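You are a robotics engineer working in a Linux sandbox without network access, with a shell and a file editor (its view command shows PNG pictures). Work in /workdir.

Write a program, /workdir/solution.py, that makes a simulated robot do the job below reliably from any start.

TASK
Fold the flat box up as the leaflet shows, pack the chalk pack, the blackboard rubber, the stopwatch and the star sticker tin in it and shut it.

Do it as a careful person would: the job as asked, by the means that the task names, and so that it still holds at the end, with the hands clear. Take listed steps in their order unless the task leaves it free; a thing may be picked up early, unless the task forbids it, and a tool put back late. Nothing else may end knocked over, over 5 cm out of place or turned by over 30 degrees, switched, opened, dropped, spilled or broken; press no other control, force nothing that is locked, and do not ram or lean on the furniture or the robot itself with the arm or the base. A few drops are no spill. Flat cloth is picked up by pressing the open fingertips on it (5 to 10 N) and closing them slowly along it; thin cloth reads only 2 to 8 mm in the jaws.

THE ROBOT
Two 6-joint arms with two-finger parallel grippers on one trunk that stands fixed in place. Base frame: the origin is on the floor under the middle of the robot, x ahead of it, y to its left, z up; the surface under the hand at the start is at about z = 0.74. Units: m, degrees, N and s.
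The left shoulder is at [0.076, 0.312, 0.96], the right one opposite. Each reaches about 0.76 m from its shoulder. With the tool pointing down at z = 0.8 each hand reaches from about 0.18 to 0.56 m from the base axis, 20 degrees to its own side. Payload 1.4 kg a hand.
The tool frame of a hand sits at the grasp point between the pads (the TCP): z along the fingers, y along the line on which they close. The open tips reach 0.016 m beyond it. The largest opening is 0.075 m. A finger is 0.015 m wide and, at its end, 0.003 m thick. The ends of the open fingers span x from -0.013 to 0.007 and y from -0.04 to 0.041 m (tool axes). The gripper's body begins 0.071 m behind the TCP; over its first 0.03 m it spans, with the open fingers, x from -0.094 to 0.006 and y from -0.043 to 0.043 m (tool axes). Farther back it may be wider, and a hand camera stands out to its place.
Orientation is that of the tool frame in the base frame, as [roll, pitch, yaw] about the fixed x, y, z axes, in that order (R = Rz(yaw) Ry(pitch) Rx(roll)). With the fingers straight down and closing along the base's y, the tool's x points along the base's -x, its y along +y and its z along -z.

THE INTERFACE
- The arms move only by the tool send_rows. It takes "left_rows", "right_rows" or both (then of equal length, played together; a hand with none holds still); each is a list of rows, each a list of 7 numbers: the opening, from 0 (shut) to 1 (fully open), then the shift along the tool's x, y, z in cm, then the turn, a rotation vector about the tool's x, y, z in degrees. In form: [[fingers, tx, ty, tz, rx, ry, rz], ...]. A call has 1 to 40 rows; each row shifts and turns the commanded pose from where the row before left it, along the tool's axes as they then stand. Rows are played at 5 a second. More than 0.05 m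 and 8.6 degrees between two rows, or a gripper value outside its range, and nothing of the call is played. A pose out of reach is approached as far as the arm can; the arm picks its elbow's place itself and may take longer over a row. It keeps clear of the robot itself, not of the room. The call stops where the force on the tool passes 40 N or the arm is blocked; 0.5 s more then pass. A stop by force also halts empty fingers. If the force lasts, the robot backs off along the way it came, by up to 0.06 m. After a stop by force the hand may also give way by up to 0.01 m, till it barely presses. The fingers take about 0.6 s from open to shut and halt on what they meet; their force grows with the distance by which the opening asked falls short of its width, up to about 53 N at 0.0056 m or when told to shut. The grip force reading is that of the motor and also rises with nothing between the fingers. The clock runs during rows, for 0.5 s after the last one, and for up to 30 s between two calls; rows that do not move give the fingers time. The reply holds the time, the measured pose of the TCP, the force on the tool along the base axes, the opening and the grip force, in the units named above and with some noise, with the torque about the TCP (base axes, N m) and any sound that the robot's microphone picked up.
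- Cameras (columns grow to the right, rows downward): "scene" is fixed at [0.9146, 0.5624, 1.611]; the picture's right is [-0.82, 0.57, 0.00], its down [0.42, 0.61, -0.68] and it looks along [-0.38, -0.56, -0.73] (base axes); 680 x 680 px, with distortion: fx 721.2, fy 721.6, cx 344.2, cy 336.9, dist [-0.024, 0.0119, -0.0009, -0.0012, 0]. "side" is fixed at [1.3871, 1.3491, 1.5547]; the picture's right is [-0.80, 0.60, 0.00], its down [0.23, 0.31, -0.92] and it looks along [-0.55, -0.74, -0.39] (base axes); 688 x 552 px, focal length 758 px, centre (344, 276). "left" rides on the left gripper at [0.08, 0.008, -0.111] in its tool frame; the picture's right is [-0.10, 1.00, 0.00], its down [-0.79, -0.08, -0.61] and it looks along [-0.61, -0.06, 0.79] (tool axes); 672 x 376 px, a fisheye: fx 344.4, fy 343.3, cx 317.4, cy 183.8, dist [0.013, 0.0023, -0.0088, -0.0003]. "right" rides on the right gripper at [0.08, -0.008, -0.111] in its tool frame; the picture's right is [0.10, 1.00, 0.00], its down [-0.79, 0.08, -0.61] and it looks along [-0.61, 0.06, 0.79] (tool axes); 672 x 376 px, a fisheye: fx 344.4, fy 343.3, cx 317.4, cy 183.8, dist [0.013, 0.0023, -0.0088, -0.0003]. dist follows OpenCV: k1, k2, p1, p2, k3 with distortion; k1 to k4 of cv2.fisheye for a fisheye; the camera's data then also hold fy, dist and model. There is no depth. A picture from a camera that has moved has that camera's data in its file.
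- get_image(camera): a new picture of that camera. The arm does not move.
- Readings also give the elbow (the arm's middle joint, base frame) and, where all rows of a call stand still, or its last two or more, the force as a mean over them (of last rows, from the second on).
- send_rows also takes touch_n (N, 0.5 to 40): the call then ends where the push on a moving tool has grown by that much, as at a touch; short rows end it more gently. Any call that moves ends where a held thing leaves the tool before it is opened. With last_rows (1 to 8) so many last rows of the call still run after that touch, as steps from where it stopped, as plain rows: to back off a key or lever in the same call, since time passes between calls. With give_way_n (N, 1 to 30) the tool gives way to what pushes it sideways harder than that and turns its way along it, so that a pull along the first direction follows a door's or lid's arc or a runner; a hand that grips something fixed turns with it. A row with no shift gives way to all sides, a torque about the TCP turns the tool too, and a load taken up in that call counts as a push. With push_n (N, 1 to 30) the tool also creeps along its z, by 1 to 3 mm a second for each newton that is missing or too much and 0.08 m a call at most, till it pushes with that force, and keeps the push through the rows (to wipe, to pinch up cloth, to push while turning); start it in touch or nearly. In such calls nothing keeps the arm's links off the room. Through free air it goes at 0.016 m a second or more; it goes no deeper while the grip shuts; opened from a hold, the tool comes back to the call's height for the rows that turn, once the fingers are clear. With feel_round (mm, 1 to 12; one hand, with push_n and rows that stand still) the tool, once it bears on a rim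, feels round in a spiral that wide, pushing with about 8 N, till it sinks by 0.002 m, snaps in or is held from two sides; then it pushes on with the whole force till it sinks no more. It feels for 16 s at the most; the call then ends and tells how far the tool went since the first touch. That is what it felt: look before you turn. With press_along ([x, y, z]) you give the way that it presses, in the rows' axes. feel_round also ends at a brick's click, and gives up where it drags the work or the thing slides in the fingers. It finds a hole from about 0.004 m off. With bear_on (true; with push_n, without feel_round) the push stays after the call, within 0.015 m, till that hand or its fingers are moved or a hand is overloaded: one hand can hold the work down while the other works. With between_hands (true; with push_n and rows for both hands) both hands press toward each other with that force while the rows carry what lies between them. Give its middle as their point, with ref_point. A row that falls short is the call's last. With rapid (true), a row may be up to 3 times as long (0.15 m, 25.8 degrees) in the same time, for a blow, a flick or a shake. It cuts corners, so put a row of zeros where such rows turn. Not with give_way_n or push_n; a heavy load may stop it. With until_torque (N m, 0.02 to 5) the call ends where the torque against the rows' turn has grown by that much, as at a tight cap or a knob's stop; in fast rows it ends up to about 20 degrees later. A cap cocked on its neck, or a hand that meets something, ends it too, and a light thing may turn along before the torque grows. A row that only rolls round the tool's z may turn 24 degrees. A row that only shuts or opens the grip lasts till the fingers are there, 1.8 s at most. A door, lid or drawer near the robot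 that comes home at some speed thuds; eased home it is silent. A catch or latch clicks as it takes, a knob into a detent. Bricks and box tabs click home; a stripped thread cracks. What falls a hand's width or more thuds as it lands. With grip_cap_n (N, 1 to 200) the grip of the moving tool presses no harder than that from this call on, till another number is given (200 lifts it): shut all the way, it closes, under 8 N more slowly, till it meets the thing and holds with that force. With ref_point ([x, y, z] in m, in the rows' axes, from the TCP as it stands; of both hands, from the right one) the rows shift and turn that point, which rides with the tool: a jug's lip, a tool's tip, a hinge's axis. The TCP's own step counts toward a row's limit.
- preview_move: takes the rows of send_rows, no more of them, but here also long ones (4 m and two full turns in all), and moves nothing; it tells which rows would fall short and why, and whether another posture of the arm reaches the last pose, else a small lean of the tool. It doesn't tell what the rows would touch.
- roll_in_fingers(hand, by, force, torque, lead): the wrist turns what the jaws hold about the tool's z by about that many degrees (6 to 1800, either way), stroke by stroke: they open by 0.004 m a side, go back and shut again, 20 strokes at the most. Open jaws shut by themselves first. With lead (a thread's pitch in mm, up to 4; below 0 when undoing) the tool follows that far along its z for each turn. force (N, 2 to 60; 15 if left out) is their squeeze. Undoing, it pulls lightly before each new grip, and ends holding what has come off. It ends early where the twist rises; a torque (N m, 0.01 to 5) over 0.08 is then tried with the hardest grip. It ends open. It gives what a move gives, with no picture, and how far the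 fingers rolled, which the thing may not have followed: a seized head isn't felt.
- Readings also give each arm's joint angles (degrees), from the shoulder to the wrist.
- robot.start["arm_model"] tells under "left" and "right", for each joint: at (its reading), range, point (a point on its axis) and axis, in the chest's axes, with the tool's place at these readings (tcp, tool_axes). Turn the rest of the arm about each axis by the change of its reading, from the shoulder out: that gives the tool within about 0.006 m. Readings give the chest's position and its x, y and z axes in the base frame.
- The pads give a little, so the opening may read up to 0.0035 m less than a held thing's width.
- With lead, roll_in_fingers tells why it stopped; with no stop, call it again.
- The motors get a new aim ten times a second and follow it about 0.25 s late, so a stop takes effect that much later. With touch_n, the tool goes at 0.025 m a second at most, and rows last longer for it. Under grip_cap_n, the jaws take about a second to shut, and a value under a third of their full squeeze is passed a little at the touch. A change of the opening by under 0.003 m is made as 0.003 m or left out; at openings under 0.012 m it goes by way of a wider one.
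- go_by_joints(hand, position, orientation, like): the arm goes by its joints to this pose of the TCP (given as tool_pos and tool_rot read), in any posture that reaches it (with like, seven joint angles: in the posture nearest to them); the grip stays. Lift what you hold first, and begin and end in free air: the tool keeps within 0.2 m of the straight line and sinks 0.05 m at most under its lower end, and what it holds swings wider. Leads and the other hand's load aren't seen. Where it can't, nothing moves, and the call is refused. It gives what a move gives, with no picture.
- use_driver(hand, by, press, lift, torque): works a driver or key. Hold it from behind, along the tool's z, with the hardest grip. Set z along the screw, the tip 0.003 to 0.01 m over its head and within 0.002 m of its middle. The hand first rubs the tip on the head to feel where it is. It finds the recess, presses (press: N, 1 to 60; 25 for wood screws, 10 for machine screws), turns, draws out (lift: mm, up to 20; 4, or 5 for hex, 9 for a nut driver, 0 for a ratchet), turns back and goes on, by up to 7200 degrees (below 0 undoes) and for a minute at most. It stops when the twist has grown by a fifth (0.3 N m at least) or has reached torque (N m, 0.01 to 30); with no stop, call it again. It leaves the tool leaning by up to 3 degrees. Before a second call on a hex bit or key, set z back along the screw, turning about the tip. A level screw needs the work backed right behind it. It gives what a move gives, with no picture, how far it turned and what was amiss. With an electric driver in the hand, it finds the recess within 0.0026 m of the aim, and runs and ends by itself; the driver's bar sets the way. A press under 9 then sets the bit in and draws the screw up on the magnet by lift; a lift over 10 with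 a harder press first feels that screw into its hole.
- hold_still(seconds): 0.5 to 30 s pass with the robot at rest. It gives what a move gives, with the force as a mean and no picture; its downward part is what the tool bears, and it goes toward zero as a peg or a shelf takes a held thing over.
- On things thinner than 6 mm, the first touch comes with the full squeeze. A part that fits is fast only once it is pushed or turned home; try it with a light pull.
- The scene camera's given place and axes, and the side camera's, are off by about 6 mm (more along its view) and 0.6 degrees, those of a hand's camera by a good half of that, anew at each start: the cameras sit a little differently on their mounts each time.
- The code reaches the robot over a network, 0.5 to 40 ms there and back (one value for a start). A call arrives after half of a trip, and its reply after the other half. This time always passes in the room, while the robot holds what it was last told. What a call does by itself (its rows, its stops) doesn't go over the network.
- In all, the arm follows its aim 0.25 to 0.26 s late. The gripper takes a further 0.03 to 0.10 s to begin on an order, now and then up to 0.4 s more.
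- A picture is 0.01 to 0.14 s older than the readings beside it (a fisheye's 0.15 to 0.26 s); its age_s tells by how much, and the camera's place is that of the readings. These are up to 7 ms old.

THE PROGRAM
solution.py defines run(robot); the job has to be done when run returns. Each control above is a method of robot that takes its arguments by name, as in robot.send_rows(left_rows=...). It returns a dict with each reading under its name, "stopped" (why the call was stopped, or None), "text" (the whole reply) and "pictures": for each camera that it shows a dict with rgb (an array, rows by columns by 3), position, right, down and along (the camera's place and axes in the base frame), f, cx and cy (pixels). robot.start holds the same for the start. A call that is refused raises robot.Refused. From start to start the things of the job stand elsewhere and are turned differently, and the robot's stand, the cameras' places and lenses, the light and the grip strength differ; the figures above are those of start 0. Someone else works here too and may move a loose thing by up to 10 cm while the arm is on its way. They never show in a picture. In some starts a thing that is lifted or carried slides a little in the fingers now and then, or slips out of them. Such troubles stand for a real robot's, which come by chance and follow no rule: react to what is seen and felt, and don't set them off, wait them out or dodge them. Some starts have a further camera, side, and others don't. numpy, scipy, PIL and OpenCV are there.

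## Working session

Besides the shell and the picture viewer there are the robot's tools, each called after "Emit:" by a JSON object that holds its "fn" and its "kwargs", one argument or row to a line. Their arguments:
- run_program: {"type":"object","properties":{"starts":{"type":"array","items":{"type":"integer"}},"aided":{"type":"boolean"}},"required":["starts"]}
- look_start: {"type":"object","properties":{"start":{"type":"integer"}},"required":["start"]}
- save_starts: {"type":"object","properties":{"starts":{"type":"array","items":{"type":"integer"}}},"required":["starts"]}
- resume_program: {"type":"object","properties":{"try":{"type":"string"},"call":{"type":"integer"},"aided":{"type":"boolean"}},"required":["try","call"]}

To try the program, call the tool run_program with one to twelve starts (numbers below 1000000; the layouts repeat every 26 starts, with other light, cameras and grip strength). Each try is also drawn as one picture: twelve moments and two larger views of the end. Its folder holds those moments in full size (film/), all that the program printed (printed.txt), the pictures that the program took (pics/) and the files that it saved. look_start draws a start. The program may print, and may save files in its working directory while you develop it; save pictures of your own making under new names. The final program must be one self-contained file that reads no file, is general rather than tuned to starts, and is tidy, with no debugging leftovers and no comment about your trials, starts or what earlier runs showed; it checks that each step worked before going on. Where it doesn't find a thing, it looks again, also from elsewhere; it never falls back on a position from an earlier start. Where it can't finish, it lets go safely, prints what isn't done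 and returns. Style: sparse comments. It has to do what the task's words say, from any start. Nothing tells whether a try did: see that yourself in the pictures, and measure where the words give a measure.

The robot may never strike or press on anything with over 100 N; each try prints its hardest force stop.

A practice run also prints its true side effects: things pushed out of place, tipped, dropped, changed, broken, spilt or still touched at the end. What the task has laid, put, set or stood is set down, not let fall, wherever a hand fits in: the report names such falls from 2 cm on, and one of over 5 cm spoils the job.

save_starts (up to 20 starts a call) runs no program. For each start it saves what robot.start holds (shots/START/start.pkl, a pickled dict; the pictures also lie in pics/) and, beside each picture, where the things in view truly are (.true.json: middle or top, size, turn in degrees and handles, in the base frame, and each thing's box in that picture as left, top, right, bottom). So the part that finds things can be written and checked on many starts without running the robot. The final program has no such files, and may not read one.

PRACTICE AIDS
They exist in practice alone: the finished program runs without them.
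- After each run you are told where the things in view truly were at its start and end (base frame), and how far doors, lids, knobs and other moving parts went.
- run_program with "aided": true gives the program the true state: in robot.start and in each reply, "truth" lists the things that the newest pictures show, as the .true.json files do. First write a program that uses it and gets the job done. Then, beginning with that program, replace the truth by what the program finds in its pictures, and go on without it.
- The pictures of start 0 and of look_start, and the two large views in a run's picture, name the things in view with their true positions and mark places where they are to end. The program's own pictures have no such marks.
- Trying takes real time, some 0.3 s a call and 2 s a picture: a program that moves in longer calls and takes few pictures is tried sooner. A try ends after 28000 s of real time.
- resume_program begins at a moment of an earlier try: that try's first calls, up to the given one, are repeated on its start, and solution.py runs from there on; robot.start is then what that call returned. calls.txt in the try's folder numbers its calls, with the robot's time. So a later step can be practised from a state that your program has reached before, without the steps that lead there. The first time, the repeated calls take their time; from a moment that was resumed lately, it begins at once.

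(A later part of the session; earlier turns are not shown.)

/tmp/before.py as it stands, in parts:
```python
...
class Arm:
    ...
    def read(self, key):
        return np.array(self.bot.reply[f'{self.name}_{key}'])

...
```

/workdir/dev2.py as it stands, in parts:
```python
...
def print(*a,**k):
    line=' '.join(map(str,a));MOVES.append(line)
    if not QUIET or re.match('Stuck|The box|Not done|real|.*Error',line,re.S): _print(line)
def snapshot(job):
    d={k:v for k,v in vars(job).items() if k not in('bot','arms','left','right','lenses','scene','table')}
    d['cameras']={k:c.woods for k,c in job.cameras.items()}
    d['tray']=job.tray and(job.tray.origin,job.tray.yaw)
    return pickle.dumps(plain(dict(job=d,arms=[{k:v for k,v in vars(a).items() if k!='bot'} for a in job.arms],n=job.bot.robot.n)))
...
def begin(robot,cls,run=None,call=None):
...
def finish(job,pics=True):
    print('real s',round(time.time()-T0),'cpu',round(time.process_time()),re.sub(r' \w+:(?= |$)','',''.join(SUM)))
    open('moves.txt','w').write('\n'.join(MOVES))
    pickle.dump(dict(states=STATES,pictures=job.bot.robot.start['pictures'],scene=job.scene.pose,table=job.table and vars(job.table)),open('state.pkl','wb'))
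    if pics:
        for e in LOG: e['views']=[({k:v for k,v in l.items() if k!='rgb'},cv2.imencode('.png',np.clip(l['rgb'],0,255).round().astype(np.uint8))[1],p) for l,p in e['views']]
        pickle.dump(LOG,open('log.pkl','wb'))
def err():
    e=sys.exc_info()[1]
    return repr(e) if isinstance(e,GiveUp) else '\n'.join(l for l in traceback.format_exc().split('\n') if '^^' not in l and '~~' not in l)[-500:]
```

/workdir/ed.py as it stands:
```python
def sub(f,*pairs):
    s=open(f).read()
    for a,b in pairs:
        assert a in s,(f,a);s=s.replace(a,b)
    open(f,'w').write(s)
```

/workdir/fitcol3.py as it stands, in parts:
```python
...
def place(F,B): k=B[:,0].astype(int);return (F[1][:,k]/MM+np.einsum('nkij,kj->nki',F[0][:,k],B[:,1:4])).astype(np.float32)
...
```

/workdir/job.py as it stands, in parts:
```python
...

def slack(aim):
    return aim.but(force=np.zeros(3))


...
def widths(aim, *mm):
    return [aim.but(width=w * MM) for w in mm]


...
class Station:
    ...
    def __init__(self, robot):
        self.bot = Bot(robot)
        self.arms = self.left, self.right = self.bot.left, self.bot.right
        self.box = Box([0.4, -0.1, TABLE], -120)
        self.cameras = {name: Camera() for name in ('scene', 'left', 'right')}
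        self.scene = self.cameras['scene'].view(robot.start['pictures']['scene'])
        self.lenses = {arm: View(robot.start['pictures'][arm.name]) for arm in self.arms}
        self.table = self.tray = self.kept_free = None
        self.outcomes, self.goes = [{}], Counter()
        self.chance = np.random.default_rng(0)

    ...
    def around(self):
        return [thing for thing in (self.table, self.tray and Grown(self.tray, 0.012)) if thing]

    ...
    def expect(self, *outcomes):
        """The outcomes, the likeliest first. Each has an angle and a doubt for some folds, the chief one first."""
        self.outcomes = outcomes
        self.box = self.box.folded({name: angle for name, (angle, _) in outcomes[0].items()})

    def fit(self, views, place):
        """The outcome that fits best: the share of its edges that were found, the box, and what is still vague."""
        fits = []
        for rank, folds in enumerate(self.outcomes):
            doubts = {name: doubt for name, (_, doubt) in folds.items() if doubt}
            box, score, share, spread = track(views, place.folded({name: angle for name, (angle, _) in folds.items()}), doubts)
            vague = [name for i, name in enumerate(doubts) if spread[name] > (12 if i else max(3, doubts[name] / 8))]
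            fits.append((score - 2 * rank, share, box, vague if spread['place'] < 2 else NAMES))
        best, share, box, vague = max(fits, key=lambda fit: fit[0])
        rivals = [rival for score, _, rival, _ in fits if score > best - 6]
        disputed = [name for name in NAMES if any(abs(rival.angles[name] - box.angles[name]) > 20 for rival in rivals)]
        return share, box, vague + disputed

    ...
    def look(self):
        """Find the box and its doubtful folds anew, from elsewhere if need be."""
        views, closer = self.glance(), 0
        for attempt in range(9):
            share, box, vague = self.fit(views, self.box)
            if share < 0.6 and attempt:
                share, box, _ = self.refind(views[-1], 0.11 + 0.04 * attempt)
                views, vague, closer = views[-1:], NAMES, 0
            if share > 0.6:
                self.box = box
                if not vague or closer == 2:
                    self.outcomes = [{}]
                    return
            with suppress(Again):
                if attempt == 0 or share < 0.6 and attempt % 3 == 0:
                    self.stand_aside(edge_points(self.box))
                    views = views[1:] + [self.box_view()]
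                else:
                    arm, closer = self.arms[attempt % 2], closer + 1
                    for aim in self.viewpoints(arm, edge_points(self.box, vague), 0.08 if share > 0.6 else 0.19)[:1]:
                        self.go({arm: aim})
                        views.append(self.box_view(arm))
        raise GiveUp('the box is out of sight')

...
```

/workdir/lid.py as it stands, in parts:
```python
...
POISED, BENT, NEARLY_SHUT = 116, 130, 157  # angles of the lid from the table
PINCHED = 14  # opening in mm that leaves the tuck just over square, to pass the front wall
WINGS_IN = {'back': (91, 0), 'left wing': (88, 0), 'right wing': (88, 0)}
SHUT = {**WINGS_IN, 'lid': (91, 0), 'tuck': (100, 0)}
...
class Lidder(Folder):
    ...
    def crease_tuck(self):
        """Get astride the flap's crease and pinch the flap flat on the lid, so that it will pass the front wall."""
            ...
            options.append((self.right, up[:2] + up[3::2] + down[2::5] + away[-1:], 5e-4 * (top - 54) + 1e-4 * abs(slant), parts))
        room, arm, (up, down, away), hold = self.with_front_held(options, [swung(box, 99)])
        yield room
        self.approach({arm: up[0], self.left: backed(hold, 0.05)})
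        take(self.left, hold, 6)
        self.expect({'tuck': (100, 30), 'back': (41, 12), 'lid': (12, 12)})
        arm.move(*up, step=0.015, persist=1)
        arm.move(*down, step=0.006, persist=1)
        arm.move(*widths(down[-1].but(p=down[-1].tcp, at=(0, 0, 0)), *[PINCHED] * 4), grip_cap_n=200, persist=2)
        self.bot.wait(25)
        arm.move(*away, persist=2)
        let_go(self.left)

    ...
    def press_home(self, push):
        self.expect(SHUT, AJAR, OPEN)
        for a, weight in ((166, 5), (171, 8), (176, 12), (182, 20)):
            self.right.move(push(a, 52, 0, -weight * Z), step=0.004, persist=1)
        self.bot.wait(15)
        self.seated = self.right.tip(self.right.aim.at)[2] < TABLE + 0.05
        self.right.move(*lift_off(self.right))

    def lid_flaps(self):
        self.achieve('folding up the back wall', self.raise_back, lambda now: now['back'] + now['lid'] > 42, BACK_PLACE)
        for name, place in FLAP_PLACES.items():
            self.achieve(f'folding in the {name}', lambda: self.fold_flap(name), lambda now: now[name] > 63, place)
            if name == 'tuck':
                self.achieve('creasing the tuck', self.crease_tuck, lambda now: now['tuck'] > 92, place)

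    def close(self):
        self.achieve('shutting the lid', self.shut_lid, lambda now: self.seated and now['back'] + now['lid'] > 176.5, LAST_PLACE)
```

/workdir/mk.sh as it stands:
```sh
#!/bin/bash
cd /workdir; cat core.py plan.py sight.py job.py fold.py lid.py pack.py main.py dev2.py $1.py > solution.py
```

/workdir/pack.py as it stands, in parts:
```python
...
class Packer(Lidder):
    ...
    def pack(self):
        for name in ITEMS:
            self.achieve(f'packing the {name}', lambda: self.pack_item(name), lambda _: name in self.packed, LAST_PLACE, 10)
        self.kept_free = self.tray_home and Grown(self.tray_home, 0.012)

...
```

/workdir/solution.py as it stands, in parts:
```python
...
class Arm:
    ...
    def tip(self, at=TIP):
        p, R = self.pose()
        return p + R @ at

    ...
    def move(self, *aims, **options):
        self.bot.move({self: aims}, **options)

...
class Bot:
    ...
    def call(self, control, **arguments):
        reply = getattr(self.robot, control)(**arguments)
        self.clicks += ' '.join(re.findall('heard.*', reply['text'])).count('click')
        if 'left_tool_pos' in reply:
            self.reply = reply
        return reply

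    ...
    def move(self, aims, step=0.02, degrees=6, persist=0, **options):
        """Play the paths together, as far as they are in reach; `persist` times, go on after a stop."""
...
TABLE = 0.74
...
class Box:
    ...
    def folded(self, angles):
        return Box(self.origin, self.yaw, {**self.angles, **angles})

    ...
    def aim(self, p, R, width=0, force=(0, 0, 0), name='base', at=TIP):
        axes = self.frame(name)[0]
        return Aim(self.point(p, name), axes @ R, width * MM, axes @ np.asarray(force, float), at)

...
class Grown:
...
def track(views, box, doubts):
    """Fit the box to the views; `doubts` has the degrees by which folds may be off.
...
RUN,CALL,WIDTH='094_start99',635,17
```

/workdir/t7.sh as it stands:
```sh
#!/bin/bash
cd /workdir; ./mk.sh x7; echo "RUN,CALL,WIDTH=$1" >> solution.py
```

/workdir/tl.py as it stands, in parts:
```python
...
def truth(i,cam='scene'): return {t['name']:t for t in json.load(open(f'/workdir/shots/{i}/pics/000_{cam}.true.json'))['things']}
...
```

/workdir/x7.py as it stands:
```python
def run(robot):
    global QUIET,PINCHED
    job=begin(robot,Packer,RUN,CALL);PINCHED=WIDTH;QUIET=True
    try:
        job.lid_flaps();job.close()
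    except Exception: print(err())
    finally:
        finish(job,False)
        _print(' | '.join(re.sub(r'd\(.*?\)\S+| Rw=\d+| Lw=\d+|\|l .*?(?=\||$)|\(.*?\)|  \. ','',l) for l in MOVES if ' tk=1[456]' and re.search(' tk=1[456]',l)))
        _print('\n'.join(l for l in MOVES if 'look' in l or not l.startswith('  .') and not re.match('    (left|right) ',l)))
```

View /workdir/runs/104_start99/film.png

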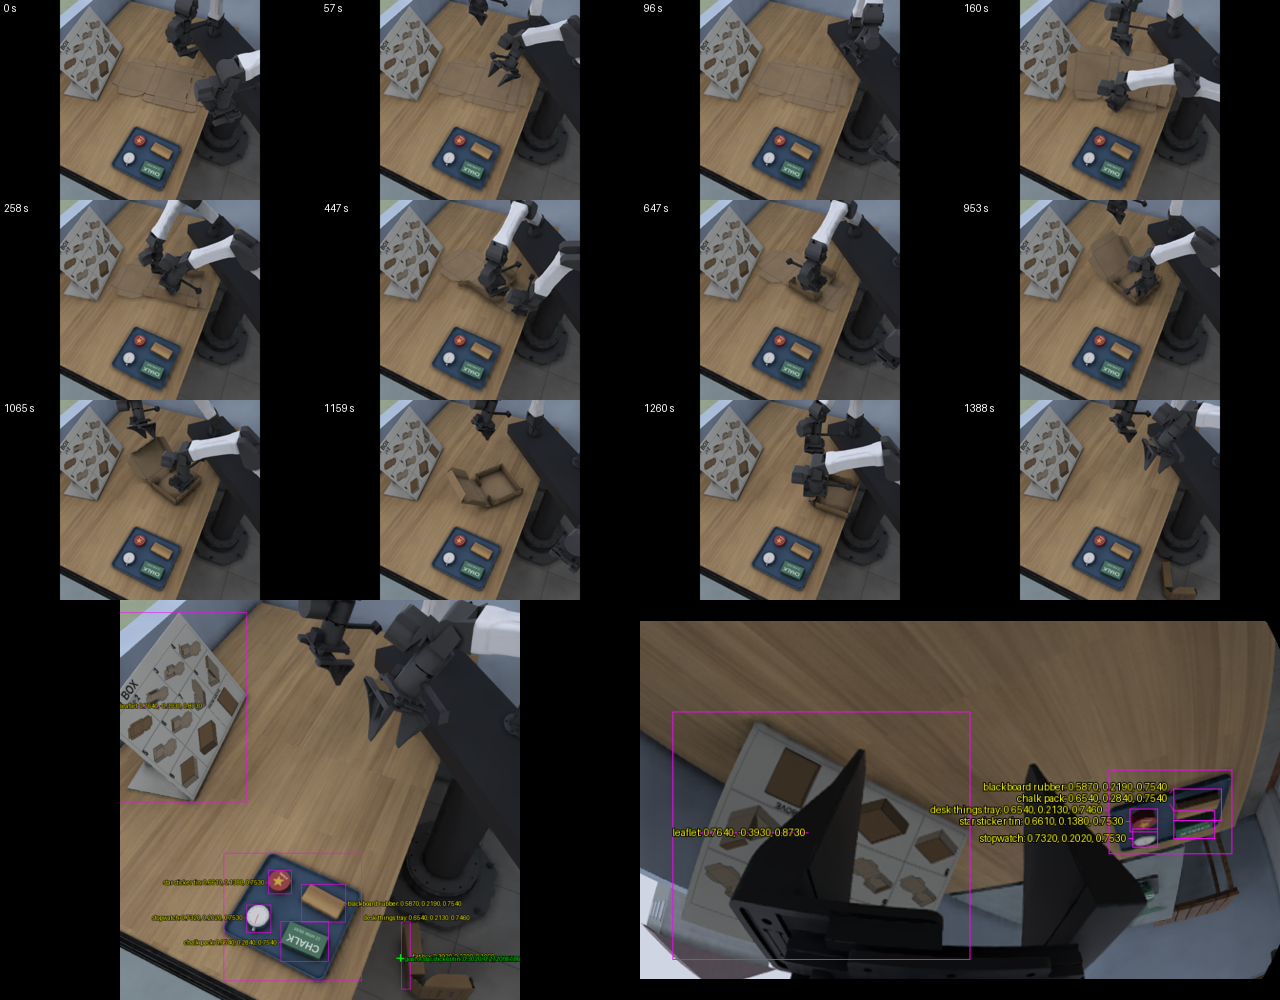

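```bash
cd /workdir
python - <<'E'
from ed import sub
sub('job.py',("        self.table = self.tray = self.kept_free = None\n","        self.table = self.tray = self.kept_free = None\n        self.hazards = []  # where a box that is lost from sight may be\n"),
("        return [thing for thing in (self.table, self.tray and Grown(self.tray, 0.012)) if thing]","        return [thing for thing in (self.table, self.tray and Grown(self.tray, 0.012)) if thing] + self.hazards"),
("""        self.box = self.box.folded({name: angle for name, (angle, _) in outcomes[0].items()})
""","""        self.box = folded_to(self.box, outcomes[0])
"""),
("track(views, place.folded({name: angle for name, (angle, _) in folds.items()}), doubts)","track(views, folded_to(place, folds), doubts)"),
("def slack(aim):\n","""def folded_to(box, outcome):
    return box.folded({name: angle for name, (angle, _) in outcome.items()})


def slack(aim):
"""),
("""            if share > 0.6:
                self.box = box
""","""            self.hazards = [Grown(folded_to(self.box, folds), 0.06) for folds in self.outcomes if share < 0.6 and attempt]
            if share > 0.6:
                self.box = box
"""))
sub('lid.py',("self.seated = self.right.tip(self.right.aim.at)[2] < TABLE + 0.05","self.seated = 0.03 < self.right.tip(self.right.aim.at)[2] - TABLE < 0.05"))
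sub('dev2.py',("if k not in('bot','arms',","if k not in('hazards','bot','arms',"))
E
cat > x8.py <<'E'
def run(robot):
    global QUIET,PINCHED
    job=begin(robot,Packer,RUN,CALL);PINCHED=0;QUIET=True;P=job.bot.robot;a=job.right;OUT=[]
    def tk():
        job.bot.call('get_image',camera='right');return P.truth['flat box lid flap']['now']
    def wait(s):
        if s!=25: return W(s)
        shut=a.aim
        for dt in(0,2,2,2,2,4,8):
            t0=P.t
            if dt: a.move(*widths(shut,40,20,0,0,0,0))
            W(dt);m=tk();w=a.width;a.move(*widths(shut,20,40,66,66,66));OUT.append('%.1fs max%.1f w%.1f rest%.1f'%(P.t-t0,m,w*1000,tk()))
    W=job.bot.wait;job.bot.wait=wait
    try:
        for _ in job.crease_tuck(): pass
    except Exception: print(err())
    finally:
        finish(job,False);_print(' | '.join(OUT),tk())
E
./mk.sh x8; echo "RUN,CALL='094_start99',635" >> solution.py
```

```text
(no output)
```

Emit:
{"fn": "resume_program", "kwargs": {
  "try": "094_start99",
  "call": 635,
  "aided": true
}}

```text
start 99: the program ran to its end; ended at 1089 s after 67 calls; force stops 0; side effects: none; picture: runs/105_start99/film.png
truly, at the start (base frame, m): flat box middle [0.382, -0.114, 0.741], turned -128.0 degrees; chalk pack middle [0.654, 0.284, 0.754], turned -44.0 degrees; flat box inside top [0.383, -0.115, 0.743], turned -128.0 degrees; blackboard rubber middle [0.587, 0.219, 0.754], turned -51.0 degrees; stopwatch middle [0.732, 0.202, 0.753], turned -37.0 degrees; star sticker tin middle [0.661, 0.138, 0.753], turned -62.0 degrees; flat box front wall middle [0.294, -0.046, 0.741], turned to -0.0 degrees (shut 90.0, open 0.0); flat box right side middle [0.305, -0.214, 0.741], turned to 0.0 degrees (shut 90.0,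 open 0.0); flat box right front ear middle [0.216, -0.145, 0.741], turned to -0.0 degrees (shut 90.0, open 0.0); flat box wall top middle [0.272, -0.029, 0.741], turned to -0.0 degrees (shut 90.0, open 0.0); flat box inner wall middle [0.25, -0.013, 0.741], turned to -0.0 degrees (shut 90.0, open 0.0); flat box back wall middle [0.47, -0.182, 0.741], turned to -0.0 degrees (shut 90.0, open 0.0); flat box right back ear middle [0.393, -0.282, 0.741], turned to 0.0 degrees (shut 90.0, open 0.0); flat box left side middle [0.459, -0.015, 0.741], turned to 0.0 degrees (shut 90.0, open 0.0); flat box left front ear middle [0.37, 0.054, 0.741], turned to -0.0 degrees (shut 90.0, open 0.0); flat box left back ear middle [0.547, -0.082, 0.741], turned to 0.0 degrees (shut 90.0, open 0.0)
truly, at the end (base frame, m): flat box middle [0.374, -0.11, 0.741], turned -154.0 degrees; chalk pack middle [0.654, 0.284, 0.754], turned -44.0 degrees; flat box inside top [0.375, -0.111, 0.743], turned -154.0 degrees; blackboard rubber middle [0.587, 0.219, 0.754], turned -51.0 degrees; stopwatch middle [0.732, 0.202, 0.753], turned -37.0 degrees; star sticker tin middle [0.661, 0.138, 0.753], turned -62.0 degrees; flat box wall top middle [0.338, -0.034, 0.791], turned to 81.8 degrees (shut 90.0, open 0.0); flat box lid flap middle [0.473, -0.314, 0.899], turned to 94.2 degrees (shut 90.0, open 0.0); flat box inner wall middle [0.34, -0.038, 0.767], turned to 97.2 degrees (shut 90.0, open 0.0); flat box front wall middle [0.337, -0.031, 0.766], turned to 89.5 degrees (shut 90.0, open 0.0); flat box lid middle [0.454, -0.275, 0.828], turned to 7.3 degrees (shut 90.0, open 0.0); flat box right lid wing middle [0.356, -0.311, 0.843], turned to 69.9 degrees (shut 90.0, open 0.0); flat box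 left side middle [0.466, -0.066, 0.766], turned to 90.2 degrees (shut 90.0, open 0.0); flat box right side middle [0.283, -0.154, 0.766], turned to 90.3 degrees (shut 90.0, open 0.0); flat box left back ear middle [0.477, -0.152, 0.766], turned to 90.3 degrees (shut 90.0, open 0.0); flat box left lid wing middle [0.56, -0.227, 0.831], turned to 1.2 degrees (shut 90.0, open 0.0)
truly, parts that move: flat box front wall turns from 90 (shut) to 0 (open) degrees: -0 at the start, -0 to 90 on the way, 89.5 at the end; flat box right side turns from 90 (shut) to 0 (open) degrees: 0 at the start, 0 to 90.3 on the way, 90.3 at the end; flat box right front ear turns from 90 (shut) to 0 (open) degrees: -0 at the start, -0 to -0 on the way, -0 at the end; flat box wall top turns from 90 (shut) to 0 (open) degrees: -0 at the start, -0 to 82 on the way, 81.8 at the end; flat box inner wall turns from 90 (shut) to 0 (open) degrees: -0 at the start, -0 to 98.5 on the way, 97.2 at the end; flat box back wall turns from 90 (shut) to 0 (open) degrees: -0 at the start, -0 to 85.6 on the way, 45.7 at the end; flat box right back ear turns from 90 (shut) to 0 (open) degrees: 0 at the start, 0 to 90 on the way, 90 at the end; flat box left side turns from 90 (shut) to 0 (open) degrees: 0 at the start, 0 to 90.2 on the way, 90.2 at the end
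real s 143 cpu 1 
2.2s max172.0 w7.6 rest94.3 | 6.4s max94.6 w38.7 rest94.3 | 6.5s max94.4 w38.5 rest94.3 | 6.9s max94.4 w38.5 rest94.3 | 6.1s max94.4 w38.5 rest94.3 | 8.9s max94.4 w38.5 rest94.3 | 12.3s max94.4 w38.5 rest94.3 94.2
```

```bash
cd /workdir && python - <<'E'
from ed import sub
sub('lid.py',("PINCHED = 14  # opening in mm that leaves the tuck just over square, to pass the front wall\n","PINCH_TIME = 4.5  # leaves the tuck just far enough over square to pass the front wall\n"),
("*[PINCHED] * 4), grip_cap_n=200, persist=2)\n        self.bot.wait(25)","0, 0, 0, 0), grip_cap_n=200, persist=2)\n        self.bot.wait(PINCH_TIME)"))
sub('x7.py',("PINCHED","PINCH_TIME"),("job.lid_flaps();job.close()","job.lid_flaps();job.pack();job.close()")) if 0 else None
s=open('x7.py').read().replace('PINCHED','PINCH_TIME').replace("job.lid_flaps();job.close()","job.lid_flaps();job.pack();job.close()")
s=s.replace("if 'look' in l or not","if 'look' in l and 'tk=' in l or not l.startswith('  look') and not l.startswith('pack') and not")
open('x7.py','w').write(s)
E
./t7.sh "'094_start99',635,0"
```

```text
(no output)
```

Emit:
{"fn": "resume_program", "kwargs": {
  "try": "094_start99",
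  "call": 635,
  "aided": true
}}

```text
start 99: the program ran to its end; ended at 1555 s after 513 calls; force stops 11, the hardest at 47 N; side effects: desk tray was pushed out of place; picture: runs/106_start99/film.png
truly, at the start (base frame, m): flat box middle [0.382, -0.114, 0.741], turned -128.0 degrees; chalk pack middle [0.654, 0.284, 0.754], turned -44.0 degrees; flat box inside top [0.383, -0.115, 0.743], turned -128.0 degrees; blackboard rubber middle [0.587, 0.219, 0.754], turned -51.0 degrees; stopwatch middle [0.732, 0.202, 0.753], turned -37.0 degrees; star sticker tin middle [0.661, 0.138, 0.753], turned -62.0 degrees; flat box front wall middle [0.294, -0.046, 0.741], turned to -0.0 degrees (shut 90.0, open 0.0); flat box right side middle [0.305, -0.214, 0.741], turned to 0.0 degrees (shut 90.0, open 0.0); flat box right front ear middle [0.216, -0.145, 0.741], turned to -0.0 degrees (shut 90.0, open 0.0); flat box wall top middle [0.272, -0.029, 0.741], turned to -0.0 degrees (shut 90.0, open 0.0); flat box inner wall middle [0.25, -0.013, 0.741], turned to -0.0 degrees (shut 90.0, open 0.0); flat box back wall middle [0.47, -0.182, 0.741], turned to -0.0 degrees (shut 90.0, open 0.0); flat box right back ear middle [0.393, -0.282, 0.741], turned to 0.0 degrees (shut 90.0, open 0.0); flat box left side middle [0.459, -0.015, 0.741], turned to 0.0 degrees (shut 90.0, open 0.0); flat box left front ear middle [0.37, 0.054, 0.741], turned to -0.0 degrees (shut 90.0, open 0.0); flat box left back ear middle [0.547, -0.082, 0.741], turned to 0.0 degrees (shut 90.0, open 0.0)
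truly, at the end (base frame, m): flat box middle [0.344, -0.1, 0.742], turned -122.0 degrees; chalk pack middle [0.339, -0.052, 0.753], turned -122.0 degrees; blackboard rubber middle [0.391, -0.088, 0.753], turned -121.0 degrees; stopwatch middle [0.304, -0.138, 0.752], turned -100.0 degrees; star sticker tin middle [0.351, -0.163, 0.752], turned -114.0 degrees; flat box right lid wing middle [0.296, -0.185, 0.793], turned to 88.1 degrees (shut 90.0, open 0.0); flat box right side middle [0.291, -0.187, 0.766], turned to 90.2 degrees (shut 90.0, open 0.0); flat box lid middle [0.353, -0.106, 0.81], turned to 79.7 degrees (shut 90.0, open 0.0); flat box right front ear middle [0.235, -0.118, 0.766], turned to 89.6 degrees (shut 90.0, open 0.0); flat box lid flap middle [0.281, -0.062, 0.811], turned to 87.3 degrees (shut 90.0, open 0.0); flat box right back ear middle [0.376, -0.207, 0.766], turned to 89.4 degrees (shut 90.0, open 0.0); flat box wall top middle [0.273, -0.057, 0.79], turned to 94.9 degrees (shut 90.0, open 0.0); flat box inner wall middle [0.276, -0.059, 0.766], turned to 84.2 degrees (shut 90.0, open 0.0); flat box front wall middle [0.27, -0.055, 0.766], turned to 89.4 degrees (shut 90.0, open 0.0); flat box back wall middle [0.419, -0.147, 0.766], turned to 86.1 degrees (shut 90.0, open 0.0); flat box left lid wing middle [0.398, -0.019, 0.793], turned to 88.1 degrees (shut 90.0, open 0.0)
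truly, parts that move: flat box front wall turns from 90 (shut) to 0 (open) degrees: -0 at the start, -0 to 90 on the way, 89.4 at the end; flat box right side turns from 90 (shut) to 0 (open) degrees: 0 at the start, 0 to 90.3 on the way, 90.2 at the end; flat box right front ear turns from 90 (shut) to 0 (open) degrees: -0 at the start, -0 to 89.6 on the way, 89.6 at the end; flat box wall top turns from 90 (shut) to 0 (open) degrees: -0 at the start, -0 to 94.9 on the way, 94.9 at the end; flat box inner wall turns from 90 (shut) to 0 (open) degrees: -0 at the start, -0 to 98.8 on the way, 84.2 at the end; flat box back wall turns from 90 (shut) to 0 (open) degrees: -0 at the start, -0 to 90.5 on the way, 86.1 at the end; flat box right back ear turns from 90 (shut) to 0 (open) degrees: 0 at the start, 0 to 90 on the way, 89.4 at the end; flat box left side turns from 90 (shut) to 0 (open) degrees: 0 at the start, 0 to 90.2 on the way, 90.2 at the end
 tuck at (365,-103,207)
  look v3 s0.76 (367,-102,-153) #667 t1051 d(-3,11)-1 B=40/37 lid=4/7 tk=94/94
folding in the left wing at (367,-102,207)
    star sticker tin 0.89
    stopwatch 0.91
    blackboard rubber 0.74
    chalk pack 0.89
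    tray 18 -80 23 0
    star sticker tin 0.90
    stopwatch 0.90
    blackboard rubber 0.74
    chalk pack 0.89
    star sticker tin 17 28
    star sticker tin 0.71
    high 5
    stopwatch 0.90
    blackboard rubber 0.74
    chalk pack 0.88
    stopwatch 15 28
    stopwatch 0.82
    high 4
    stopped in row 6 (left hand): the held thing left the tool; the commanded pose is now the measured one
    stopwatch 0.90
    blackboard rubber 0.74
    chalk pack 0.89
    stopwatch 15 28
    stopwatch 0.82
    high 5
    blackboard rubber 0.74
    chalk pack 0.88
    blackboard rubber 14 10
    blackboard rubber 0.79
    high 6
    chalk pack 0.88
    chalk pack 12 10
    chalk pack 0.75
    high 8
shutting the lid at (351,-100,247)
  look v3 s0.54 (344,-96,-118) #1032 t1446 d(7,9)-1 B=89/86 lid=77/80 tk=99/88 Lw=88/88 Rw=88/88
    stopped in row 7 (right hand): the force on the tool passed its limit at 46 N (the readings are from after the stop); the commanded pose is now the measured one
  look v3 s0.48 (342,-99,-118) #1064 t1479 d(3,8)-2 F=85/90 B=90/86 lid=75/80 tk=98/88 Lw=88/88 Rw=88/88
    stopped in row 7 (right hand): the force on the tool passed its limit at 47 N (the readings are from after the stop); the commanded pose is now the measured one
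  look v2 s0.52 (339,-100,-119) #1085 t1500 d(1,8)-2 F=85/89 B=89/86 lid=77/80 tk=101/88 Lw=88/88 Rw=88/88
    stopped in row 7 (right hand): the force on the tool passed its limit at 46 N (the readings are from after the stop); the commanded pose is now the measured one
  look v2 s0.52 (338,-102,-119) #1106 t1518 d(0,8)-2 F=84/89 B=90/86 lid=77/80 tk=100/88 Lw=88/88 Rw=88/88
    stopped in row 7 (right hand): the force on the tool passed its limit at 47 N (the readings are from after the stop); the commanded pose is now the measured one
  look v2 s0.45 (338,-98,-120) #1129 t1538 d(0,8)-1 F=84/89 B=90/86 lid=77/80 tk=100/87 Lw=88/88 Rw=88/88
    stopped in row 6 (right hand): the force on the tool passed its limit at 41 N (the readings are from after the stop); the commanded pose is now the measured one
  look v2 s0.48 (338,-96,-120) #1148 t1555 d(0,7)-1 F=83/89 B=90/86 lid=77/80 tk=100/87 Lw=88/88 Rw=88/88
GiveUp('shutting the lid')
real s 688 cpu 64  lw:c sst:cs! ps:! sl:!!!!!
```

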